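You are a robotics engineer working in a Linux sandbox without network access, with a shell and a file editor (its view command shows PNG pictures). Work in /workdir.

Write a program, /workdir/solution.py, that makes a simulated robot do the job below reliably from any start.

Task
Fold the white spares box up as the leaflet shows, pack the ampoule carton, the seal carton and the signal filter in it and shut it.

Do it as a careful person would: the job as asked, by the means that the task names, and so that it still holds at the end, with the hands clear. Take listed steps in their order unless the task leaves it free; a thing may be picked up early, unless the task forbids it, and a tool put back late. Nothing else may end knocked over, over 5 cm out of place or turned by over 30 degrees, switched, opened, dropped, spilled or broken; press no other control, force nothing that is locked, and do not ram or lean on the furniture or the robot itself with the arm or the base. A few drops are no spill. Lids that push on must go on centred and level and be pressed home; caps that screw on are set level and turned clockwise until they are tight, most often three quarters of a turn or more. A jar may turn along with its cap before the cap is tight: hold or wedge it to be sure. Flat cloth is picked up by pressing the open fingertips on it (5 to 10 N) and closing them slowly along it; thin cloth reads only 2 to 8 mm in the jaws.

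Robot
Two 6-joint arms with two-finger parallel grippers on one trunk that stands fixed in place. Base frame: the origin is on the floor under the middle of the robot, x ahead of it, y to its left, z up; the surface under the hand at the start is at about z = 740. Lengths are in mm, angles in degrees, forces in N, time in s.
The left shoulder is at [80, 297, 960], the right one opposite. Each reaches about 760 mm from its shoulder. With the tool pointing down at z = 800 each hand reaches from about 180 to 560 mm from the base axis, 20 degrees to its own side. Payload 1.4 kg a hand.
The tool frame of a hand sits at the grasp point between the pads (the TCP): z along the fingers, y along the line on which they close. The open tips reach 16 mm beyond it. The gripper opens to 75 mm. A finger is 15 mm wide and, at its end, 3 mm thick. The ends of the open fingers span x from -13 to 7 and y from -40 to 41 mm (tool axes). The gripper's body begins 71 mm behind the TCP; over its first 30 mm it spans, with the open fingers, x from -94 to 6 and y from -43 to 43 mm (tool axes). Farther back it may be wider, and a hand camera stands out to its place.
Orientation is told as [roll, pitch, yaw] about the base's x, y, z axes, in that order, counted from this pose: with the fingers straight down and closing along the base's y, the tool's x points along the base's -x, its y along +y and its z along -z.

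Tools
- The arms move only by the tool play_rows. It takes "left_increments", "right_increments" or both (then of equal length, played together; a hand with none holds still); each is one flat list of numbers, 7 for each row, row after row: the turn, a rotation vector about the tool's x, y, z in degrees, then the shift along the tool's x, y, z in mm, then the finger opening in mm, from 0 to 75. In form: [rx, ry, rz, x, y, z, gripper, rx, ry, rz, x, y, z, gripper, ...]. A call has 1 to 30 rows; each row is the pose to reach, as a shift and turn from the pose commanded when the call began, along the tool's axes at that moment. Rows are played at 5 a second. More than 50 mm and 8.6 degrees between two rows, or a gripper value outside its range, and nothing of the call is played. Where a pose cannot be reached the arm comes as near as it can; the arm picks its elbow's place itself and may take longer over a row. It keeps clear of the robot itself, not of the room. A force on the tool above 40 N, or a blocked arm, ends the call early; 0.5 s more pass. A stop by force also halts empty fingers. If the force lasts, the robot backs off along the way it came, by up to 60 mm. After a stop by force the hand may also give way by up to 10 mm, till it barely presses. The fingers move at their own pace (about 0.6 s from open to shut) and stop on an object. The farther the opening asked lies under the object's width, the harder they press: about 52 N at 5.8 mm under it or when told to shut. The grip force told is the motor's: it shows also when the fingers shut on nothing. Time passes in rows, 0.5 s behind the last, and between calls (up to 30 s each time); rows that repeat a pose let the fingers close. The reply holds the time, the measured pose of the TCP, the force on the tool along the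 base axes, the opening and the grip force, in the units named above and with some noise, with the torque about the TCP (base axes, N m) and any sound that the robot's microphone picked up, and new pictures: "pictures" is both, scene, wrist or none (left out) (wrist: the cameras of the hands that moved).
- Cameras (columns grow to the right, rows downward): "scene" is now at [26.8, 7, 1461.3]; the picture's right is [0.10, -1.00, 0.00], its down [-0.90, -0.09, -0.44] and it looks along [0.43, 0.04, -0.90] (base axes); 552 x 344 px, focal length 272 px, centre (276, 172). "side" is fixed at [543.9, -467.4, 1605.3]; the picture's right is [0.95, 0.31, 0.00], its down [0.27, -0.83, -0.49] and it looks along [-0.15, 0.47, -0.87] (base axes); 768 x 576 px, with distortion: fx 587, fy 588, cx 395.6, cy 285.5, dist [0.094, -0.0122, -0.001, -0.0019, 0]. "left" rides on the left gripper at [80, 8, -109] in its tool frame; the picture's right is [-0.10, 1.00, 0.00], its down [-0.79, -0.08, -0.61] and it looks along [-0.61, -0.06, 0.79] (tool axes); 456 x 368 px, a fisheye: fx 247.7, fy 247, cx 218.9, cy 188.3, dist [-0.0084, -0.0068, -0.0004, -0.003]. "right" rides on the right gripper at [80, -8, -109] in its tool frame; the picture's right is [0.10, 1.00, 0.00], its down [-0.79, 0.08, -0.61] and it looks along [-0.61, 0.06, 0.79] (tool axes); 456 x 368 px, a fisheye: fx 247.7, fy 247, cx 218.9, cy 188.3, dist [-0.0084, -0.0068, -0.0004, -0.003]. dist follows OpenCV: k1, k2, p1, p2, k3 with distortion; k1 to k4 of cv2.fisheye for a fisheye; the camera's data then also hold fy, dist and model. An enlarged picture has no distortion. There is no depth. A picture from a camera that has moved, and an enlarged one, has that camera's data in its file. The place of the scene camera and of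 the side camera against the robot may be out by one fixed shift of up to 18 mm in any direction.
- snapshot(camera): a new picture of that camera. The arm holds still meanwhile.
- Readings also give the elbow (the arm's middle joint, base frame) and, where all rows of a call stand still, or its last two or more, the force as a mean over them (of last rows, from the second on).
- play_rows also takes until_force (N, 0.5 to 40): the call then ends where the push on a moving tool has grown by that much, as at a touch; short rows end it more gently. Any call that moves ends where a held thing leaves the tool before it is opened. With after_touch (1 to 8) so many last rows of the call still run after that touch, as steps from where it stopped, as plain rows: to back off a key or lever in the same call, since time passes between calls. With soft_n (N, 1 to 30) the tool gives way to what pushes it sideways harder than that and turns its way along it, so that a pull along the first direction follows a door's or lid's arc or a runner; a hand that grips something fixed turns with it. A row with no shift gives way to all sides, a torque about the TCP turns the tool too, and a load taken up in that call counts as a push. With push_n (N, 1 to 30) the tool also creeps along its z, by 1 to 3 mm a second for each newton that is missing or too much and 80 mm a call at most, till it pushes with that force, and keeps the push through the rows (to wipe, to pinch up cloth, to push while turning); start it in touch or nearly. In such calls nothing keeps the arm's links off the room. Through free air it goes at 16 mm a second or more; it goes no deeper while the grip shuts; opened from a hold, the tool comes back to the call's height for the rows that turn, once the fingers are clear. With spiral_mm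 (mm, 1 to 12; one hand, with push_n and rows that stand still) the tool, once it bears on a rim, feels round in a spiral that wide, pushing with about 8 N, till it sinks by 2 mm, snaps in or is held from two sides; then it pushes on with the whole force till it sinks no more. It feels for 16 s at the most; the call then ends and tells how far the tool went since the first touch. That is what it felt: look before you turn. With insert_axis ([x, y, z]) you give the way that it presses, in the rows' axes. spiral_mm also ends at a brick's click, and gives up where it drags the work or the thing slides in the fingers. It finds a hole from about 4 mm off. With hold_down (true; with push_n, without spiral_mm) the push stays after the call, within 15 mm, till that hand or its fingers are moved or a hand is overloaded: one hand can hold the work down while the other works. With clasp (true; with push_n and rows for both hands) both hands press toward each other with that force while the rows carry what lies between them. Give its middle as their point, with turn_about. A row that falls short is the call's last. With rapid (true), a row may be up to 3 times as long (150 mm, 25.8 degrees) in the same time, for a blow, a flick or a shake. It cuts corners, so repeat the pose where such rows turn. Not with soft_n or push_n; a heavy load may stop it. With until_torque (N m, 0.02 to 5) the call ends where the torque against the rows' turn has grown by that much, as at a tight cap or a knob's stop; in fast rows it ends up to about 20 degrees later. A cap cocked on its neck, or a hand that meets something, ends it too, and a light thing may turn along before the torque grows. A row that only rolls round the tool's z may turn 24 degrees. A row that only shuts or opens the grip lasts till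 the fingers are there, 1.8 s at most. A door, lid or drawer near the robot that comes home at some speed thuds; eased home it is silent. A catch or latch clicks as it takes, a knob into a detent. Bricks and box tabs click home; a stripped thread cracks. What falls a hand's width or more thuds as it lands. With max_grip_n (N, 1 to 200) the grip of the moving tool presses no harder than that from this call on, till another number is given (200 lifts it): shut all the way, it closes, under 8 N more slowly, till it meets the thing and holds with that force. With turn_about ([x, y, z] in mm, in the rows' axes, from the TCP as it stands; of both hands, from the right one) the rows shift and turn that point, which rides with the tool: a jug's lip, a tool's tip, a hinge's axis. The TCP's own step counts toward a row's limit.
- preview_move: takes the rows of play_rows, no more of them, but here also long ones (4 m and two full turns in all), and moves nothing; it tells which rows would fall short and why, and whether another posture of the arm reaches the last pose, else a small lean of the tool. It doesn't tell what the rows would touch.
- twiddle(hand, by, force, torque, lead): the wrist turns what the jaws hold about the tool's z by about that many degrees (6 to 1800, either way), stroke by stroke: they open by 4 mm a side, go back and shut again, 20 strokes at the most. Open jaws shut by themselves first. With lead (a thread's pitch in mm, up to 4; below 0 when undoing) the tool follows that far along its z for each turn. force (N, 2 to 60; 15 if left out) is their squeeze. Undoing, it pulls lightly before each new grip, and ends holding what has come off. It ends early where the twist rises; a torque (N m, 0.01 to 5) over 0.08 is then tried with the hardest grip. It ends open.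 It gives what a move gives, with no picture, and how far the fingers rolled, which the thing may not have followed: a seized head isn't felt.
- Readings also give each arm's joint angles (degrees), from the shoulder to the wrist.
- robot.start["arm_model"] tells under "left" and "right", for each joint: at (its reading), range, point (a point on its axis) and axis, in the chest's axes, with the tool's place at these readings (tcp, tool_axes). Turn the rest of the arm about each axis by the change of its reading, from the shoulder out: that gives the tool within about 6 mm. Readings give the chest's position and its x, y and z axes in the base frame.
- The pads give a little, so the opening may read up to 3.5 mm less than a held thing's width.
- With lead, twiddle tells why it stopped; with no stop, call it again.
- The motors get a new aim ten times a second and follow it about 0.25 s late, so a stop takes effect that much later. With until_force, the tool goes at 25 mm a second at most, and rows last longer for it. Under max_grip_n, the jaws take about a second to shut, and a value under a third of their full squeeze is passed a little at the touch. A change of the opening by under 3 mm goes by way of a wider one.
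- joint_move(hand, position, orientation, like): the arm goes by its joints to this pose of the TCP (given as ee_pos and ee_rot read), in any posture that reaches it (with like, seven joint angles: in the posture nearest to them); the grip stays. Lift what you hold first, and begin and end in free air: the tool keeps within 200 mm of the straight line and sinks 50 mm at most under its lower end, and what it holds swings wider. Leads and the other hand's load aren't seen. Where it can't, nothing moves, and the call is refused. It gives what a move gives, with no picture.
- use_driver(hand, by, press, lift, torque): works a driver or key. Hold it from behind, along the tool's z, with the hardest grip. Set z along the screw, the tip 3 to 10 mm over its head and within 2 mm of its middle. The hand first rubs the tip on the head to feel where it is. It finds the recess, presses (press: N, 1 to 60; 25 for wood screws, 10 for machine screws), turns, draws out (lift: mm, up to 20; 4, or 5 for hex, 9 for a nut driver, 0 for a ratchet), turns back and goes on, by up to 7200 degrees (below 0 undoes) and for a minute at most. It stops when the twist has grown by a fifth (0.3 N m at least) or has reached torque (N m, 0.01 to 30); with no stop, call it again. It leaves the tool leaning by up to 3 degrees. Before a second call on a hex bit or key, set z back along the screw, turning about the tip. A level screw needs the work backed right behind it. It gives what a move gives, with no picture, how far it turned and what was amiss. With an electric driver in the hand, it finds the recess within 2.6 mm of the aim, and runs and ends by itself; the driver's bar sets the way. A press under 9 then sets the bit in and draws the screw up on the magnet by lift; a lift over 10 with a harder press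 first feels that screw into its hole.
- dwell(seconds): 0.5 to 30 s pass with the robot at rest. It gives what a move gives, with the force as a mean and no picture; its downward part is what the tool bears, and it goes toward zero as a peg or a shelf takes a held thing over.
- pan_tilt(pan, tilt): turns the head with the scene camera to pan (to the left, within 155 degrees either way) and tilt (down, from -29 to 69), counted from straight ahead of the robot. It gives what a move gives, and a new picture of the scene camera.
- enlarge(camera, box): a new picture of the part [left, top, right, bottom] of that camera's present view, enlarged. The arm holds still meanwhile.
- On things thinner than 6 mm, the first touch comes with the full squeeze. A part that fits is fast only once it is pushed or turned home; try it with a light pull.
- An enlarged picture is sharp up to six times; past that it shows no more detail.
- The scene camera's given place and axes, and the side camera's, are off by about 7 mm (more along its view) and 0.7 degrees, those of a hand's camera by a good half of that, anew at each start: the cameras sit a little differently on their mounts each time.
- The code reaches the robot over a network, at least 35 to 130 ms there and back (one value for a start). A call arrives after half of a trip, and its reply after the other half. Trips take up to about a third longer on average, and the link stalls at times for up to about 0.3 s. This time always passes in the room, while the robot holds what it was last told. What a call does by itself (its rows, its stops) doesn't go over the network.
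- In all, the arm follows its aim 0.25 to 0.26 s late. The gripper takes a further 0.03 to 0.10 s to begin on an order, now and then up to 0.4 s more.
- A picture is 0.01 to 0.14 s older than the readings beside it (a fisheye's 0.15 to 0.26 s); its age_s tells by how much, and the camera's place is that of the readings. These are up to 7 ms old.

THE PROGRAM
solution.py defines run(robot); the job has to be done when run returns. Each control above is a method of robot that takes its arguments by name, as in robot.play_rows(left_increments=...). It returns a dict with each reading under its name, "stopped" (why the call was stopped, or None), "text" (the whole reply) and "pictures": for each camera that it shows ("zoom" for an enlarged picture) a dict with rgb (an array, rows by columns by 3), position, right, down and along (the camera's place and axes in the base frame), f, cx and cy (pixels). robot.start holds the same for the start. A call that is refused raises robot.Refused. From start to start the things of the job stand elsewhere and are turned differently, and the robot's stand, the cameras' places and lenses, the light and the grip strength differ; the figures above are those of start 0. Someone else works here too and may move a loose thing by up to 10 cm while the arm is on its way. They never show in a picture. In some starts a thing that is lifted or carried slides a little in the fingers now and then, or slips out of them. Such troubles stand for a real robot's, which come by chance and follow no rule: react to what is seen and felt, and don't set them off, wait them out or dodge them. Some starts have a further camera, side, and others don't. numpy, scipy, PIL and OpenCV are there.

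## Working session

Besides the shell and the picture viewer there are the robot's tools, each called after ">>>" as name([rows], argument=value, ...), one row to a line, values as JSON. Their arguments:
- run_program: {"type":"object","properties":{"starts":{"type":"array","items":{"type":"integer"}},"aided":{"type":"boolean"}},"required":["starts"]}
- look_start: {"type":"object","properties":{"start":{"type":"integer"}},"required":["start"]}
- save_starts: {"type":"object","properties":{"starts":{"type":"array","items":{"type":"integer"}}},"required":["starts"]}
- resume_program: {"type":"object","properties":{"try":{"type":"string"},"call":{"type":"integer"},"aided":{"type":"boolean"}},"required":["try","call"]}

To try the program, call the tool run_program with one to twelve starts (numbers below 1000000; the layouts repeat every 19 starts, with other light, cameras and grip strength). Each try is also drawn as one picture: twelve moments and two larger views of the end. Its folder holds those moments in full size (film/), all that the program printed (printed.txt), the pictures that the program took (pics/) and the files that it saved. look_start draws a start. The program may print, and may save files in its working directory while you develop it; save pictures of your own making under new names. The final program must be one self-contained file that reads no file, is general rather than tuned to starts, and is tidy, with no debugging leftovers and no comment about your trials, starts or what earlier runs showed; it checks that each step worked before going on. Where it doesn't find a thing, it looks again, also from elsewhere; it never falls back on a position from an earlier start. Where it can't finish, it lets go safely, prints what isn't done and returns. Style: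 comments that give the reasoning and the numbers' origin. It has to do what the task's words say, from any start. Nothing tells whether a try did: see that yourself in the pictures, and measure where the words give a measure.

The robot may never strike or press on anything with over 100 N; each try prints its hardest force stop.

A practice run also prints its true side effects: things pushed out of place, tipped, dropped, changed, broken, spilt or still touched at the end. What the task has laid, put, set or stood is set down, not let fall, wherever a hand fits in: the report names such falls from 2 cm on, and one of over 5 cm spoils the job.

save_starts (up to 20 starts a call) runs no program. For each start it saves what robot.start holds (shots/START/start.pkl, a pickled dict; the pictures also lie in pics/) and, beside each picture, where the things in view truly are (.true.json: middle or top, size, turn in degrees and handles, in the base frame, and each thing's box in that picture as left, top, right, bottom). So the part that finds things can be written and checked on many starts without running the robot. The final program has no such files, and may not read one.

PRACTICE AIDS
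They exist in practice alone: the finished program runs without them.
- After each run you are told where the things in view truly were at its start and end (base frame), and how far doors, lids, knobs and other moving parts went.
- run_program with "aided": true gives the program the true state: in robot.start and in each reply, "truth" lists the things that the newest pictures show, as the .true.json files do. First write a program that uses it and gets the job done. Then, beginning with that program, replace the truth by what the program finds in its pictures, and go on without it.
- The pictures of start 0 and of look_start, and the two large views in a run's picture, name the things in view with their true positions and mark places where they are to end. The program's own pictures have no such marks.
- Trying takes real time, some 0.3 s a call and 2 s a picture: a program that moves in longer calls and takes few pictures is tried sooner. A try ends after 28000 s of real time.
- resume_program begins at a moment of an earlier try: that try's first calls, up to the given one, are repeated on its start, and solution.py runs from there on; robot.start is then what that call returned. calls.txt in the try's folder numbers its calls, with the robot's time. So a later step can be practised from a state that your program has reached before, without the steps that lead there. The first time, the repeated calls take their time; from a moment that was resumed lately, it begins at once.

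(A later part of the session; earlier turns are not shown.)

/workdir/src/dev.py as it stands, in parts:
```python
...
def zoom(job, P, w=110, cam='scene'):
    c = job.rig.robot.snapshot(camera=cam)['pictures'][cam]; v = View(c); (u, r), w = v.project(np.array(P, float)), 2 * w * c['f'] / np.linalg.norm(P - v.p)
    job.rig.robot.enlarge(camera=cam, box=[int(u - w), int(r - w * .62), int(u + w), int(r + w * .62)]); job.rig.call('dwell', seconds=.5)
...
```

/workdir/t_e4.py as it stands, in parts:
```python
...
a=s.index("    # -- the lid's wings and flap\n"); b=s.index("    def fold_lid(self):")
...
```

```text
truly, at the start (base frame, mm): white spares box middle [428.0, -128.0, 741.0], turned -12.0 degrees; ampoule carton middle [343.0, -416.0, 750.0], turned -41.0 degrees; white spares box inside top [428.0, -127.0, 743.0], turned -12.0 degrees; seal carton middle [646.0, -366.0, 750.0], turned -137.0 degrees; signal filter middle [450.0, 271.0, 750.0], turned -106.0 degrees; white spares box left back ear middle [326.0, 0.0, 741.0], turned to 0.0 degrees (shut 90.0, open 0.0); white spares box left lid wing middle [357.0, 100.0, 741.0], turned to 0.0 degrees (shut 90.0, open 0.0); white spares box left side middle [305.0, -103.0, 741.0], turned to 0.0 degrees (shut 90.0, open 0.0); white spares box back wall middle [449.0, -25.0, 741.0], turned to -0.0 degrees (shut 90.0, open 0.0); white spares box left front ear middle [283.0, -208.0, 741.0], turned to -0.0 degrees (shut 90.0, open 0.0); white spares box lid middle [469.0, 74.0, 741.0], turned to 0.0 degrees (shut 90.0, open 0.0); white spares box wall top middle [401.0, -259.0, 741.0], turned to -0.0 degrees (shut 90.0, open 0.0); white spares box front wall middle [407.0, -232.0, 741.0], turned to -0.0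 degrees (shut 90.0, open 0.0); white spares box inner wall middle [396.0, -285.0, 741.0], turned to -0.0 degrees (shut 90.0, open 0.0); white spares box lid flap middle [489.0, 168.0, 741.0], turned to 0.0 degrees (shut 90.0, open 0.0); white spares box right front ear middle [529.0, -259.0, 741.0], turned to -0.0 degrees (shut 90.0, open 0.0)
truly, at the end (base frame, mm): white spares box middle [351.0, -75.0, 741.0], turned 1.0 degrees; ampoule carton middle [371.0, -102.0, 753.0], turned 2.0 degrees; white spares box inside top [351.0, -73.0, 743.0], turned 1.0 degrees; seal carton middle [372.0, -41.0, 753.0], turned -178.0 degrees; white spares box left front ear middle [280.0, -154.0, 766.0], turned to 89.6 degrees (shut 90.0, open 0.0); white spares box wall top middle [352.0, -153.0, 790.0], turned to 80.4 degrees (shut 90.0, open 0.0); white spares box front wall middle [352.0, -156.0, 766.0], turned to 89.5 degrees (shut 90.0, open 0.0); white spares box inner wall middle [352.0, -149.0, 767.0], turned to 98.6 degrees (shut 90.0, open 0.0); white spares box lid flap middle [352.0, -145.0, 766.0], turned to 85.6 degrees (shut 90.0, open 0.0)
truly, parts that move: white spares box left back ear turns from 90 (shut) to 0 (open) degrees: 0 at the start, -18.8 to 157.9 on the way, 89.4 at the end; white spares box left lid wing turns from 90 (shut) to 0 (open) degrees: 0 at the start, -0.9 to 156.9 on the way, 91.2 at the end; white spares box left side turns from 90 (shut) to 0 (open) degrees: 0 at the start, 0 to 144.4 on the way, 90 at the end; white spares box back wall turns from 90 (shut) to 0 (open) degrees: -0 at the start, -2 to 91.2 on the way, 87.5 at the end; white spares box left front ear turns from 90 (shut) to 0 (open) degrees: -0 at the start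, -18.5 to 157.5 on the way, 89.6 at the end; white spares box lid turns from 90 (shut) to 0 (open) degrees: 0 at the start, -1.2 to 94.1 on the way, 94.1 at the end; white spares box wall top turns from 90 (shut) to 0 (open) degrees: -0 at the start, -0.2 to 98.3 on the way, 80.4 at the end; white spares box front wall turns from 90 (shut) to 0 (open) degrees: -0 at the start, -5.9 to 90.7 on the way, 89.5 at the end
The box is folded, packed and shut.

start 208: the program ran to its end; ended at 1548 s after 778 calls; force stops 1, the hardest at 40 N; side effects: none; picture: runs/080_start208/film.png
truly, at the start (base frame, mm): white spares box middle [370.0, -124.0, 741.0], turned 26.0 degrees; ampoule carton middle [249.0, -383.0, 750.0], turned -81.0 degrees; white spares box inside top [370.0, -123.0, 743.0], turned 26.0 degrees; seal carton middle [488.0, -501.0, 750.0], turned 48.0 degrees; signal filter middle [365.0, 234.0, 750.0], turned 19.0 degrees; white spares box left front ear middle [305.0, -276.0, 741.0], turned to -0.0 degrees (shut 90.0, open 0.0); white spares box left side middle [258.0, -179.0, 741.0], turned to 0.0 degrees (shut 90.0, open 0.0); white spares box front wall middle [417.0, -219.0, 741.0], turned to -0.0 degrees (shut 90.0, open 0.0); white spares box wall top middle [429.0, -244.0, 741.0], turned to -0.0 degrees (shut 90.0, open 0.0); white spares box inner wall middle [441.0, -268.0, 741.0], turned to -0.0 degrees (shut 90.0, open 0.0); white spares box lid flap middle [238.0, 148.0, 741.0], turned to 0.0 degrees (shut 90.0, open 0.0); white spares box left back ear middle [212.0, -85.0, 741.0], turned to 0.0 degrees (shut 90.0, open 0.0); white spares box right lid wing middle [382.0, 115.0, 741.0], turned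 to 0.0 degrees (shut 90.0, open 0.0); white spares box back wall middle [324.0, -29.0, 741.0], turned to -0.0 degrees (shut 90.0, open 0.0); white spares box lid middle [280.0, 61.0, 741.0], turned to 0.0 degrees (shut 90.0, open 0.0); white spares box right front ear middle [530.0, -165.0, 741.0], turned to -0.0 degrees (shut 90.0, open 0.0)
truly, at the end (base frame, mm): white spares box middle [364.0, -75.0, 741.0], turned 2.0 degrees; ampoule carton middle [385.0, -101.0, 753.0], turned 2.0 degrees; white spares box inside top [364.0, -74.0, 743.0], turned 2.0 degrees; seal carton middle [385.0, -39.0, 753.0], turned -178.0 degrees; signal filter middle [306.0, -72.0, 753.0], turned -88.0 degrees; white spares box left front ear middle [295.0, -156.0, 766.0], turned to 89.6 degrees (shut 90.0, open 0.0); white spares box wall top middle [367.0, -154.0, 790.0], turned to 80.7 degrees (shut 90.0, open 0.0); white spares box front wall middle [367.0, -157.0, 766.0], turned to 89.5 degrees (shut 90.0, open 0.0); white spares box inner wall middle [367.0, -150.0, 767.0], turned to 98.3 degrees (shut 90.0, open 0.0); white spares box lid flap middle [367.0, -146.0, 765.0], turned to 86.0 degrees (shut 90.0, open 0.0)
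truly, parts that move: white spares box left front ear turns from 90 (shut) to 0 (open) degrees: -0 at the start, -20.4 to 157.6 on the way, 89.6 at the end; white spares box left side turns from 90 (shut) to 0 (open) degrees: 0 at the start, 0 to 143.4 on the way, 89.9 at the end; white spares box front wall turns from 90 (shut) to 0 (open) degrees: -0 at the start, -5.3 to 90.7 on the way, 89.5 at the end; white spares box wall top turns from 90 (shut) to 0 (open) degrees: -0 at the start, -0.3 to 98.2 on the way, 80.7 at the end; white spares box inner wall turns from 90 (shut) to 0 (open) degrees: -0 at the start, -0 to 110.7 on the way, 98.3 at the end; white spares box lid flap turns from 90 (shut) to 0 (open) degrees: 0 at the start, -15.9 to 128.6 on the way, 86 at the end; white spares box left back ear turns from 90 (shut) to 0 (open) degrees: 0 at the start, -20.4 to 158.1 on the way, 92.2 at the end; white spares box right lid wing turns from 90 (shut) to 0 (open) degrees: 0 at the start, 0 to 155.5 on the way, 92.8 at the end
The box is folded, packed and shut.

start 205: the program ran to its end; ended at 1474 s after 784 calls; force stops 1, the hardest at 40 N; side effects: none; picture: runs/080_start205/film.png
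truly, at the start (base frame, mm): white spares box middle [334.0, -111.0, 741.0], turned 21.0 degrees; ampoule carton middle [431.0, -394.0, 750.0], turned 133.0 degrees; white spares box inside top [334.0, -109.0, 743.0], turned 21.0 degrees; seal carton middle [548.0, -324.0, 750.0], turned -176.0 degrees; signal filter middle [471.0, 377.0, 750.0], turned 148.0 degrees; white spares box back wall middle [296.0, -12.0, 741.0], turned to -0.0 degrees (shut 90.0, open 0.0); white spares box lid middle [259.0, 82.0, 741.0], turned to -0.0 degrees (shut 90.0, open 0.0); white spares box left back ear middle [179.0, -58.0, 741.0], turned to 0.0 degrees (shut 90.0, open 0.0); white spares box left lid wing middle [151.0, 42.0, 741.0], turned to 0.0 degrees (shut 90.0, open 0.0); white spares box right lid wing middle [366.0, 126.0, 741.0], turned to 0.0 degrees (shut 90.0, open 0.0); white spares box right back ear middle [413.0, 33.0, 741.0], turned to 0.0 degrees (shut 90.0, open 0.0); white spares box lid flap middle [224.0, 171.0, 741.0], turned to 0.0 degrees (shut 90.0, open 0.0); white spares box left side middle [217.0, -156.0, 741.0], turned to 0.0 degrees (shut 90.0, open 0.0); white spares box right side middle [451.0, -65.0, 741.0], turned to 0.0 degrees (shut 90.0, open 0.0); white spares box front wall middle [373.0, -209.0, 741.0], turned to -0.0 degrees (shut 90.0, open 0.0); white spares box left front ear middle [256.0, -256.0, 741.0], turned to -0.0 degrees (shut 90.0, open 0.0)
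truly, at the end (base frame, mm): white spares box middle [377.0, -68.0, 741.0], turned 0.0 degrees; ampoule carton middle [399.0, -96.0, 753.0], turned 180.0 degrees; white spares box inside top [377.0, -66.0, 743.0], turned 0.0 degrees; seal carton middle [401.0, -35.0, 753.0], turned -180.0 degrees; signal filter middle [320.0, -65.0, 753.0], turned 90.0 degrees; white spares box left front ear middle [305.0, -146.0, 766.0], turned to 89.6 degrees (shut 90.0, open 0.0); white spares box wall top middle [377.0, -146.0, 790.0], turned to 79.6 degrees (shut 90.0, open 0.0); white spares box front wall middle [377.0, -150.0, 766.0], turned to 89.5 degrees (shut 90.0, open 0.0); white spares box inner wall middle [377.0, -143.0, 767.0], turned to 99.4 degrees (shut 90.0, open 0.0); white spares box lid flap middle [377.0, -138.0, 768.0], turned to 87.0 degrees (shut 90.0, open 0.0)
truly, parts that move: white spares box back wall turns from 90 (shut) to 0 (open) degrees: -0 at the start, -1.4 to 91.1 on the way, 88 at the end; white spares box lid turns from 90 (shut) to 0 (open) degrees: -0 at the start, -0.6 to 92.8 on the way, 92.8 at the end; white spares box left back ear turns from 90 (shut) to 0 (open) degrees: 0 at the start, -26.5 to 157.5 on the way, 93.9 at the end; white spares box left lid wing turns from 90 (shut) to 0 (open) degrees: 0 at the start, 0 to 153.9 on the way, 88 at the end; white spares box right lid wing turns from 90 (shut) to 0 (open) degrees: 0 at the start, 0 to 154.8 on the way, 92.4 at the end; white spares box right back ear turns from 90 (shut) to 0 (open) degrees: 0 at the start, -21.4 to 157.3 on the way, 93.9 at the end; white spares box lid flap turns from 90 (shut) to 0 (open) degrees: 0 at the start, -13.4 to 131.4 on the way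, 87 at the end; white spares box left side turns from 90 (shut) to 0 (open) degrees: 0 at the start, 0 to 147.2 on the way, 89.9 at the end
The box is folded, packed and shut.

start 204: the program ran to its end; ended at 1487 s after 756 calls; force stops 3, the hardest at 40 N; side effects: none; picture: runs/080_start204/film.png
truly, at the start (base frame, mm): white spares box middle [310.0, -78.0, 741.0], turned -12.0 degrees; ampoule carton middle [328.0, -365.0, 750.0], turned -149.0 degrees; white spares box inside top [310.0, -76.0, 743.0], turned -12.0 degrees; seal carton middle [600.0, -236.0, 750.0], turned 61.0 degrees; signal filter middle [390.0, 363.0, 750.0], turned -77.0 degrees; white spares box inner wall middle [278.0, -235.0, 741.0], turned to -0.0 degrees (shut 90.0, open 0.0); white spares box wall top middle [283.0, -208.0, 741.0], turned to -0.0 degrees (shut 90.0, open 0.0); white spares box lid middle [352.0, 124.0, 741.0], turned to 0.0 degrees (shut 90.0, open 0.0); white spares box back wall middle [331.0, 25.0, 741.0], turned to -0.0 degrees (shut 90.0, open 0.0); white spares box front wall middle [289.0, -182.0, 741.0], turned to -0.0 degrees (shut 90.0, open 0.0); white spares box left lid wing middle [239.0, 150.0, 741.0], turned to 0.0 degrees (shut 90.0, open 0.0); white spares box right front ear middle [411.0, -209.0, 741.0], turned to -0.0 degrees (shut 90.0, open 0.0); white spares box left back ear middle [209.0, 50.0, 741.0], turned to 0.0 degrees (shut 90.0, open 0.0); white spares box lid flap middle [371.0, 218.0, 741.0], turned to 0.0 degrees (shut 90.0, open 0.0); white spares box right lid wing middle [466.0, 104.0, 741.0], turned to 0.0 degrees (shut 90.0, open 0.0); white spares box right back ear middle [454.0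, 0.0, 741.0], turned to 0.0 degrees (shut 90.0, open 0.0)
truly, at the end (base frame, mm): white spares box middle [361.0, -78.0, 741.0], turned 0.0 degrees; ampoule carton middle [382.0, -105.0, 753.0], turned -180.0 degrees; white spares box inside top [361.0, -76.0, 743.0], turned 0.0 degrees; seal carton middle [385.0, -42.0, 753.0], turned 1.0 degrees; signal filter middle [302.0, -80.0, 753.0], turned -90.0 degrees; white spares box left front ear middle [289.0, -157.0, 766.0], turned to 89.6 degrees (shut 90.0, open 0.0); white spares box wall top middle [361.0, -156.0, 790.0], turned to 80.3 degrees (shut 90.0, open 0.0); white spares box front wall middle [361.0, -160.0, 766.0], turned to 89.5 degrees (shut 90.0, open 0.0); white spares box inner wall middle [361.0, -153.0, 767.0], turned to 98.7 degrees (shut 90.0, open 0.0); white spares box lid flap middle [361.0, -148.0, 764.0], turned to 84.9 degrees (shut 90.0, open 0.0); white spares box right front ear middle [433.0, -156.0, 765.0], turned to 89.6 degrees (shut 90.0, open 0.0)
truly, parts that move: white spares box inner wall turns from 90 (shut) to 0 (open) degrees: -0 at the start, -0 to 107.5 on the way, 98.7 at the end; white spares box wall top turns from 90 (shut) to 0 (open) degrees: -0 at the start, -0.3 to 98.4 on the way, 80.3 at the end; white spares box lid turns from 90 (shut) to 0 (open) degrees: 0 at the start, -0.6 to 94.8 on the way, 94.8 at the end; white spares box back wall turns from 90 (shut) to 0 (open) degrees: -0 at the start, -2.3 to 91.3 on the way, 87.5 at the end; white spares box front wall turns from 90 (shut) to 0 (open) degrees: -0 at the start, -3.5 to 90.6 on the way, 89.5 at the end; white spares box left lid wing turns from 90 (shut) to 0 (open) degrees: 0 at the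 start, 0 to 155.4 on the way, 90.5 at the end; white spares box right front ear turns from 90 (shut) to 0 (open) degrees: -0 at the start, -31.5 to 157.2 on the way, 89.6 at the end; white spares box left back ear turns from 90 (shut) to 0 (open) degrees: 0 at the start, -25.9 to 158.2 on the way, 89.4 at the end
The box is folded, packed and shut.

start 201: the program ran to its end; ended at 1420 s after 712 calls; force stops 0; side effects: none; picture: runs/080_start201/film.png
truly, at the start (base frame, mm): white spares box middle [419.0, -66.0, 741.0], turned 4.0 degrees; ampoule carton middle [333.0, -492.0, 750.0], turned -94.0 degrees; white spares box inside top [419.0, -64.0, 743.0], turned 4.0 degrees; seal carton middle [483.0, -355.0, 750.0], turned 173.0 degrees; signal filter middle [631.0, 226.0, 750.0], turned -100.0 degrees; white spares box lid flap middle [396.0, 236.0, 741.0], turned to 0.0 degrees (shut 90.0, open 0.0); white spares box lid middle [403.0, 140.0, 741.0], turned to 0.0 degrees (shut 90.0, open 0.0); white spares box right lid wing middle [518.0, 152.0, 741.0], turned to 0.0 degrees (shut 90.0, open 0.0); white spares box left lid wing middle [288.0, 134.0, 741.0], turned to 0.0 degrees (shut 90.0, open 0.0)
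truly, at the end (base frame, mm): white spares box middle [358.0, -56.0, 741.0], turned 2.0 degrees; ampoule carton middle [377.0, -82.0, 753.0], turned 2.0 degrees; white spares box inside top [358.0, -55.0, 743.0], turned 2.0 degrees; seal carton middle [377.0, -21.0, 753.0], turned -177.0 degrees; signal filter middle [299.0, -56.0, 753.0], turned -88.0 degrees; white spares box left front ear middle [288.0, -137.0, 766.0], turned to 89.6 degrees (shut 90.0, open 0.0); white spares box wall top middle [360.0, -135.0, 790.0], turned to 79.9 degrees (shut 90.0, open 0.0); white spares box front wall middle [360.0, -138.0, 766.0], turned to 89.5 degrees (shut 90.0, open 0.0); white spares box inner wall middle [360.0, -131.0, 767.0], turned to 99.1 degrees (shut 90.0, open 0.0); white spares box lid flap middle [360.0, -126.0, 767.0], turned to 86.2 degrees (shut 90.0, open 0.0)
truly, parts that move: white spares box lid flap turns from 90 (shut) to 0 (open) degrees: 0 at the start, -18 to 129.2 on the way, 86.2 at the end; white spares box lid turns from 90 (shut) to 0 (open) degrees: 0 at the start, -0.6 to 93.5 on the way, 93.5 at the end; white spares box right lid wing turns from 90 (shut) to 0 (open) degrees: 0 at the start, 0 to 155.4 on the way, 92.6 at the end; white spares box left lid wing turns from 90 (shut) to 0 (open) degrees: 0 at the start, 0 to 157.1 on the way, 91.3 at the end; white spares box left front ear turns from 90 (shut) to 0 (open) degrees: -0 at the start, -14 to 157.7 on the way, 89.6 at the end; white spares box inner wall turns from 90 (shut) to 0 (open) degrees: -0 at the start, -0 to 113.6 on the way, 99.1 at the end; white spares box wall top turns from 90 (shut) to 0 (open) degrees: -0 at the start, -0.3 to 98.3 on the way, 79.9 at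 the end; white spares box front wall turns from 90 (shut) to 0 (open) degrees: -0 at the start, -4.7 to 90.9 on the way, 89.5 at the end
The box is folded, packed and shut.

start 194: the program ran to its end; ended at 1304 s after 656 calls; force stops 0; side effects: none; picture: runs/080_start194/film.png
truly, at the start (base frame, mm): white spares box middle [382.0, -148.0, 741.0], turned -15.0 degrees; ampoule carton middle [566.0, -363.0, 750.0], turned 128.0 degrees; white spares box inside top [383.0, -146.0, 743.0], turned -15.0 degrees; seal carton middle [407.0, -439.0, 750.0], turned 127.0 degrees; signal filter middle [346.0, 401.0, 750.0], turned -88.0 degrees; white spares box left back ear middle [289.0, -13.0, 741.0], turned to 0.0 degrees (shut 90.0, open 0.0); white spares box left lid wing middle [326.0, 85.0, 741.0], turned to 0.0 degrees (shut 90.0, open 0.0); white spares box left side middle [261.0, -114.0, 741.0], turned to 0.0 degrees (shut 90.0, open 0.0); white spares box back wall middle [410.0, -46.0, 741.0], turned to -0.0 degrees (shut 90.0, open 0.0); white spares box lid middle [437.0, 51.0, 741.0], turned to 0.0 degrees (shut 90.0, open 0.0); white spares box left front ear middle [233.0, -218.0, 741.0], turned to -0.0 degrees (shut 90.0, open 0.0); white spares box inner wall middle [340.0, -302.0, 741.0], turned to 0.0 degrees (shut 90.0, open 0.0); white spares box wall top middle [347.0, -276.0, 741.0], turned to -0.0 degrees (shut 90.0, open 0.0); white spares box front wall middle [354.0, -250.0, 741.0], turned to -0.0 degrees (shut 90.0, open 0.0); white spares box lid flap middle [462.0, 144.0, 741.0], turned to 0.0 degrees (shut 90.0, open 0.0); white spares box right lid wing middle [549.0, 24.0, 741.0], turned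 to 0.0 degrees (shut 90.0, open 0.0)
truly, at the end (base frame, mm): white spares box middle [362.0, -74.0, 741.0], turned -1.0 degrees; ampoule carton middle [388.0, -100.0, 753.0], turned 178.0 degrees; white spares box inside top [362.0, -72.0, 743.0], turned -1.0 degrees; seal carton middle [386.0, -39.0, 753.0], turned 179.0 degrees; signal filter middle [303.0, -73.0, 753.0], turned 89.0 degrees; white spares box left front ear middle [288.0, -150.0, 765.0], turned to 89.6 degrees (shut 90.0, open 0.0); white spares box wall top middle [360.0, -152.0, 790.0], turned to 79.8 degrees (shut 90.0, open 0.0); white spares box front wall middle [360.0, -155.0, 766.0], turned to 89.5 degrees (shut 90.0, open 0.0); white spares box inner wall middle [360.0, -148.0, 767.0], turned to 99.2 degrees (shut 90.0, open 0.0); white spares box lid flap middle [361.0, -144.0, 768.0], turned to 86.7 degrees (shut 90.0, open 0.0); white spares box right front ear middle [433.0, -154.0, 766.0], turned to 89.6 degrees (shut 90.0, open 0.0)
truly, parts that move: white spares box left back ear turns from 90 (shut) to 0 (open) degrees: 0 at the start, -27.8 to 158.2 on the way, 92.1 at the end; white spares box left lid wing turns from 90 (shut) to 0 (open) degrees: 0 at the start, -0.8 to 154.5 on the way, 91.9 at the end; white spares box left side turns from 90 (shut) to 0 (open) degrees: 0 at the start, 0 to 148.1 on the way, 90.2 at the end; white spares box back wall turns from 90 (shut) to 0 (open) degrees: -0 at the start, -2.6 to 91.3 on the way, 87.7 at the end; white spares box lid turns from 90 (shut) to 0 (open) degrees: 0 at the start, -0.3 to 93 on the way, 93 at the end; white spares box left front ear turns from 90 (shut) to 0 (open) degrees: -0 at the start, -27.8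 to 157.6 on the way, 89.6 at the end; white spares box inner wall turns from 90 (shut) to 0 (open) degrees: 0 at the start, 0 to 114.7 on the way, 99.2 at the end; white spares box wall top turns from 90 (shut) to 0 (open) degrees: -0 at the start, -0.2 to 98.2 on the way, 79.8 at the end
The box is folded, packed and shut.
```

```bash
cd /workdir; md5sum solution.py runs/080_start194/solution.py; ls runs/080_start210/film; for s in 210 200; do ls runs/080_start$s/pics/*zoom.png | tail -14 | xargs -n1 basename | tr '\n' ' '; echo; done; cat runs/080_start*/printed.txt | sort | uniq -c; cat mont.py
```

```text
ed2bfc73555bdb371737939e765e5604  solution.py
ed2bfc73555bdb371737939e765e5604  runs/080_start194/solution.py
00_0s.png
01_44s.png
02_92s.png
03_137s.png
04_216s.png
05_345s.png
06_479s.png
07_626s.png
08_787s.png
09_971s.png
10_1216s.png
11_1479s.png
693_zoom.png 709_zoom.png 726_zoom.png 742_zoom.png 743_zoom.png 744_zoom.png 745_zoom.png 751_zoom.png 758_zoom.png 764_zoom.png 778_zoom.png 796_zoom.png 810_zoom.png 811_zoom.png 
704_zoom.png 721_zoom.png 722_zoom.png 738_zoom.png 739_zoom.png 740_zoom.png 741_zoom.png 747_zoom.png 754_zoom.png 761_zoom.png 774_zoom.png 791_zoom.png 805_zoom.png 806_zoom.png 
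     12 The box is folded, packed and shut.
import sys,glob,cv2,numpy as np
# usage: mont.py pattern cols [scale] [from] [to]  (of the newest run)
d=sorted(glob.glob('runs/*'),key=lambda s:(int(s.split('/')[1].split('_')[0]),s))[-1]
pat=sys.argv[1]
fs=sorted(glob.glob(pat if pat.startswith('runs') else d+'/'+pat)); cols=int(sys.argv[2]); sc=float(sys.argv[3]) if len(sys.argv)>3 else 1
if len(sys.argv)>4: fs=eval('fs['+sys.argv[4]+']') if ':' in sys.argv[4] else [fs[int(i)] for i in sys.argv[4].split(',')]
ims=[]
for f in fs:
    im=cv2.imread(f); h=int(344*sc); im=cv2.resize(im,(int(im.shape[1]*h/im.shape[0]),h),interpolation=cv2.INTER_AREA if sc<1 else cv2.INTER_CUBIC)
    cv2.putText(im,f.split('/')[-1][:-4],(3,14),0,0.5,(0,0,255),1); ims.append(im)
w=max(i.shape[1] for i in ims); ims=[np.pad(i,((0,0),(0,w-i.shape[1]),(0,0))) for i in ims]
while len(ims)%cols: ims.append(ims[0]*0)
cv2.imwrite('pics/a.png',np.vstack([np.hstack(ims[i:i+cols]) for i in range(0,len(ims),cols)]))
```

View /workdir/runs/080_start210/film.png

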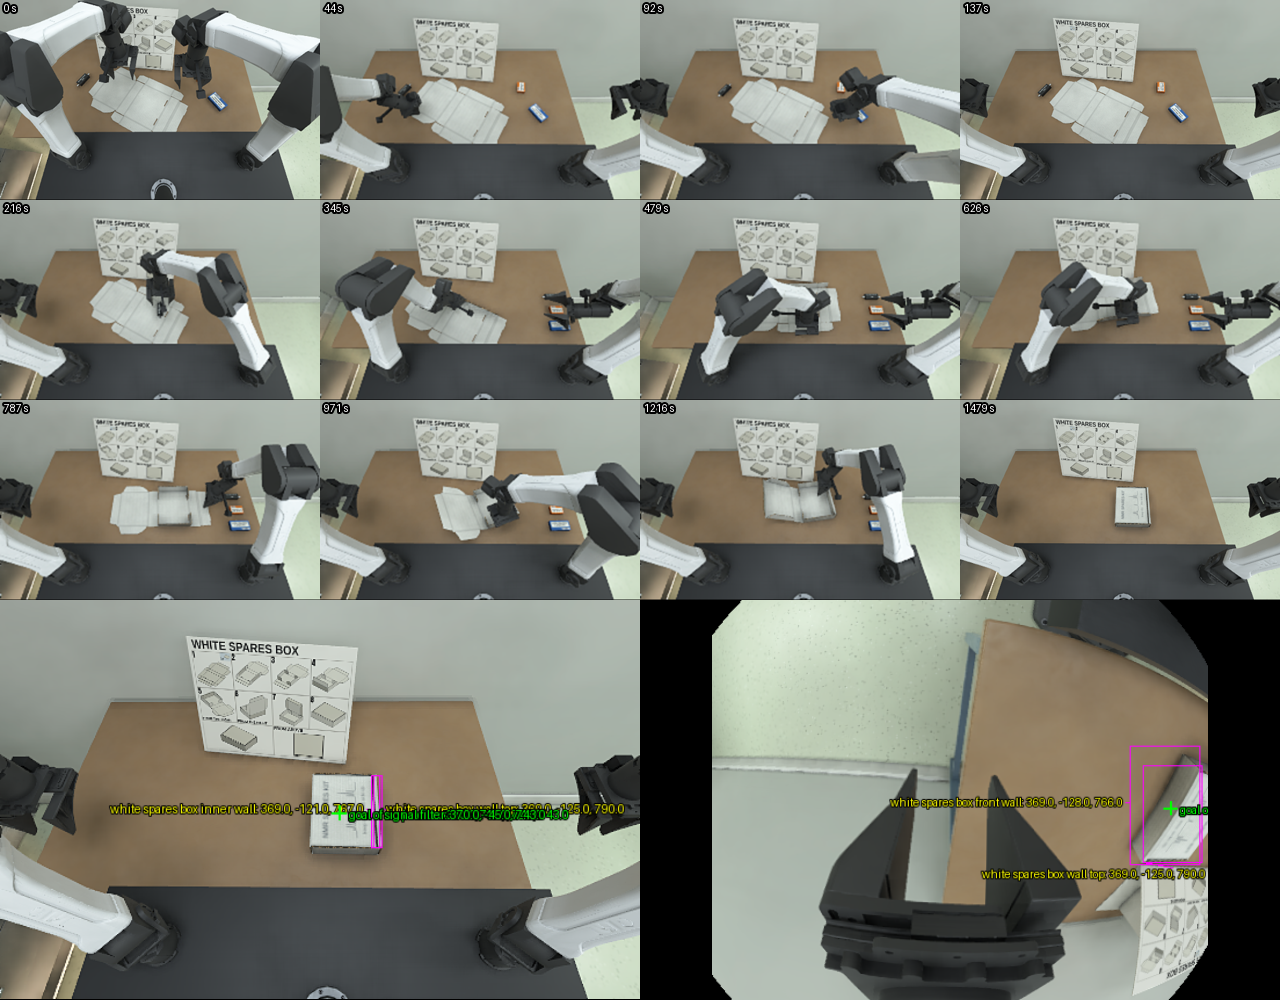

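```bash
cd /workdir; python3 - <<'E'
import glob,cv2,numpy as np
ims=[]
for s in (174,193,210,197,207,203,200,208,205,204,201,194):
    fs=sorted(glob.glob('runs/080_start%d/pics/*zoom.png'%s))
    for f in (fs[-8],fs[-1]):
        im=cv2.resize(cv2.imread(f),(300,200),interpolation=cv2.INTER_AREA)
        cv2.putText(im,'%d %s'%(s,f.split('/')[-1][:3]),(3,14),0,0.5,(0,0,255),1); ims.append(im)
cv2.imwrite('pics/a.png',np.vstack([np.hstack(ims[i:i+6]) for i in range(0,len(ims),6)]))
E
```

```text
(no output)
```

View /workdir/pics/a.png

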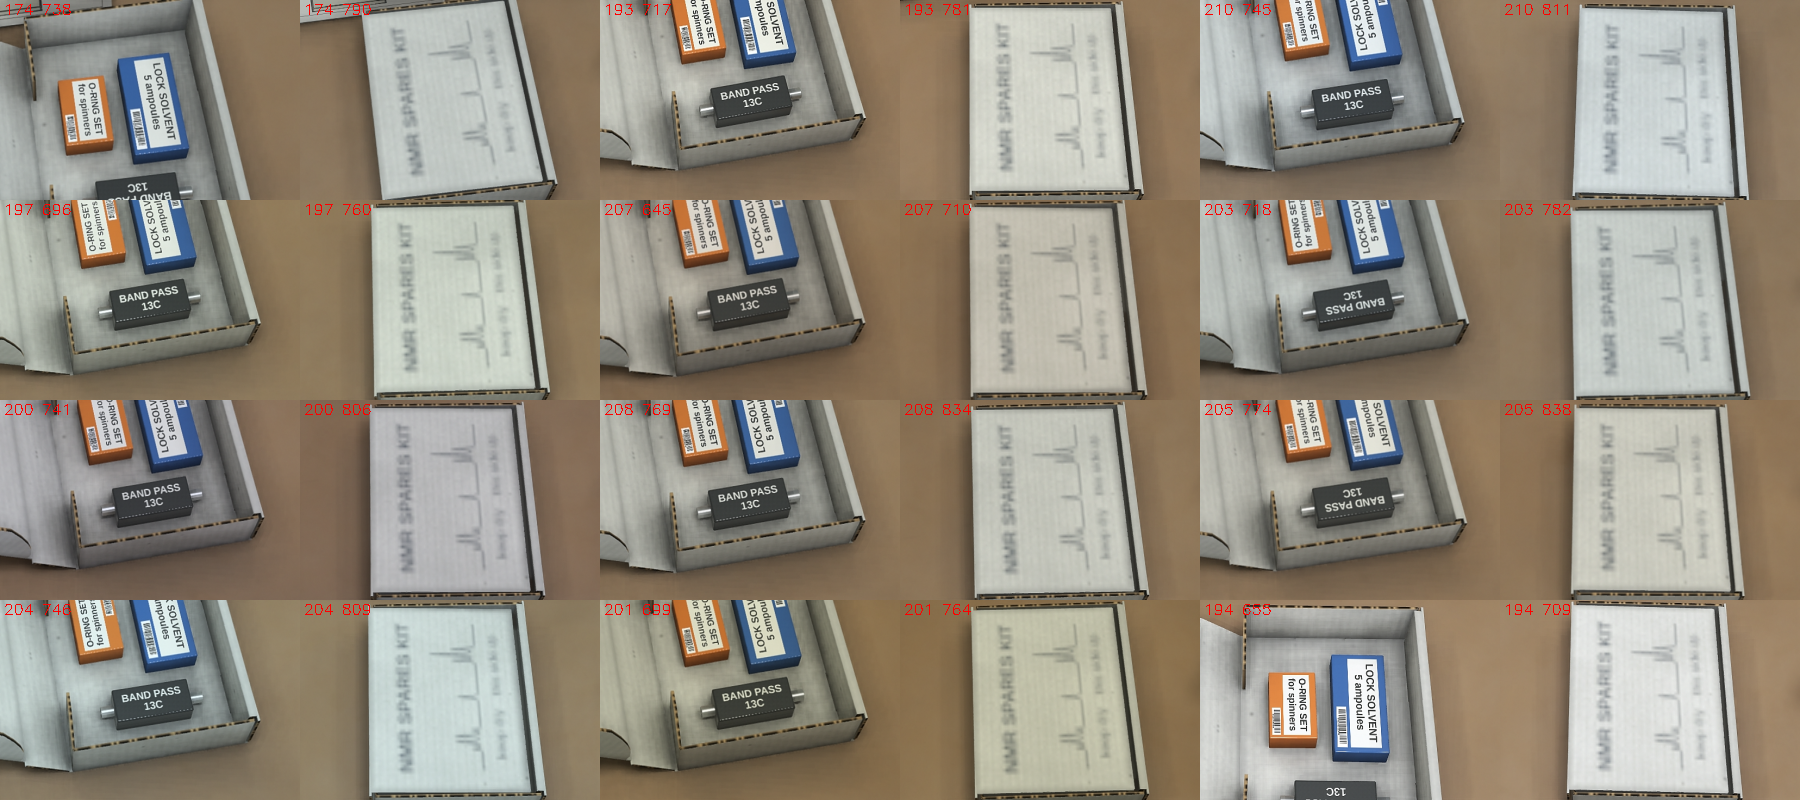

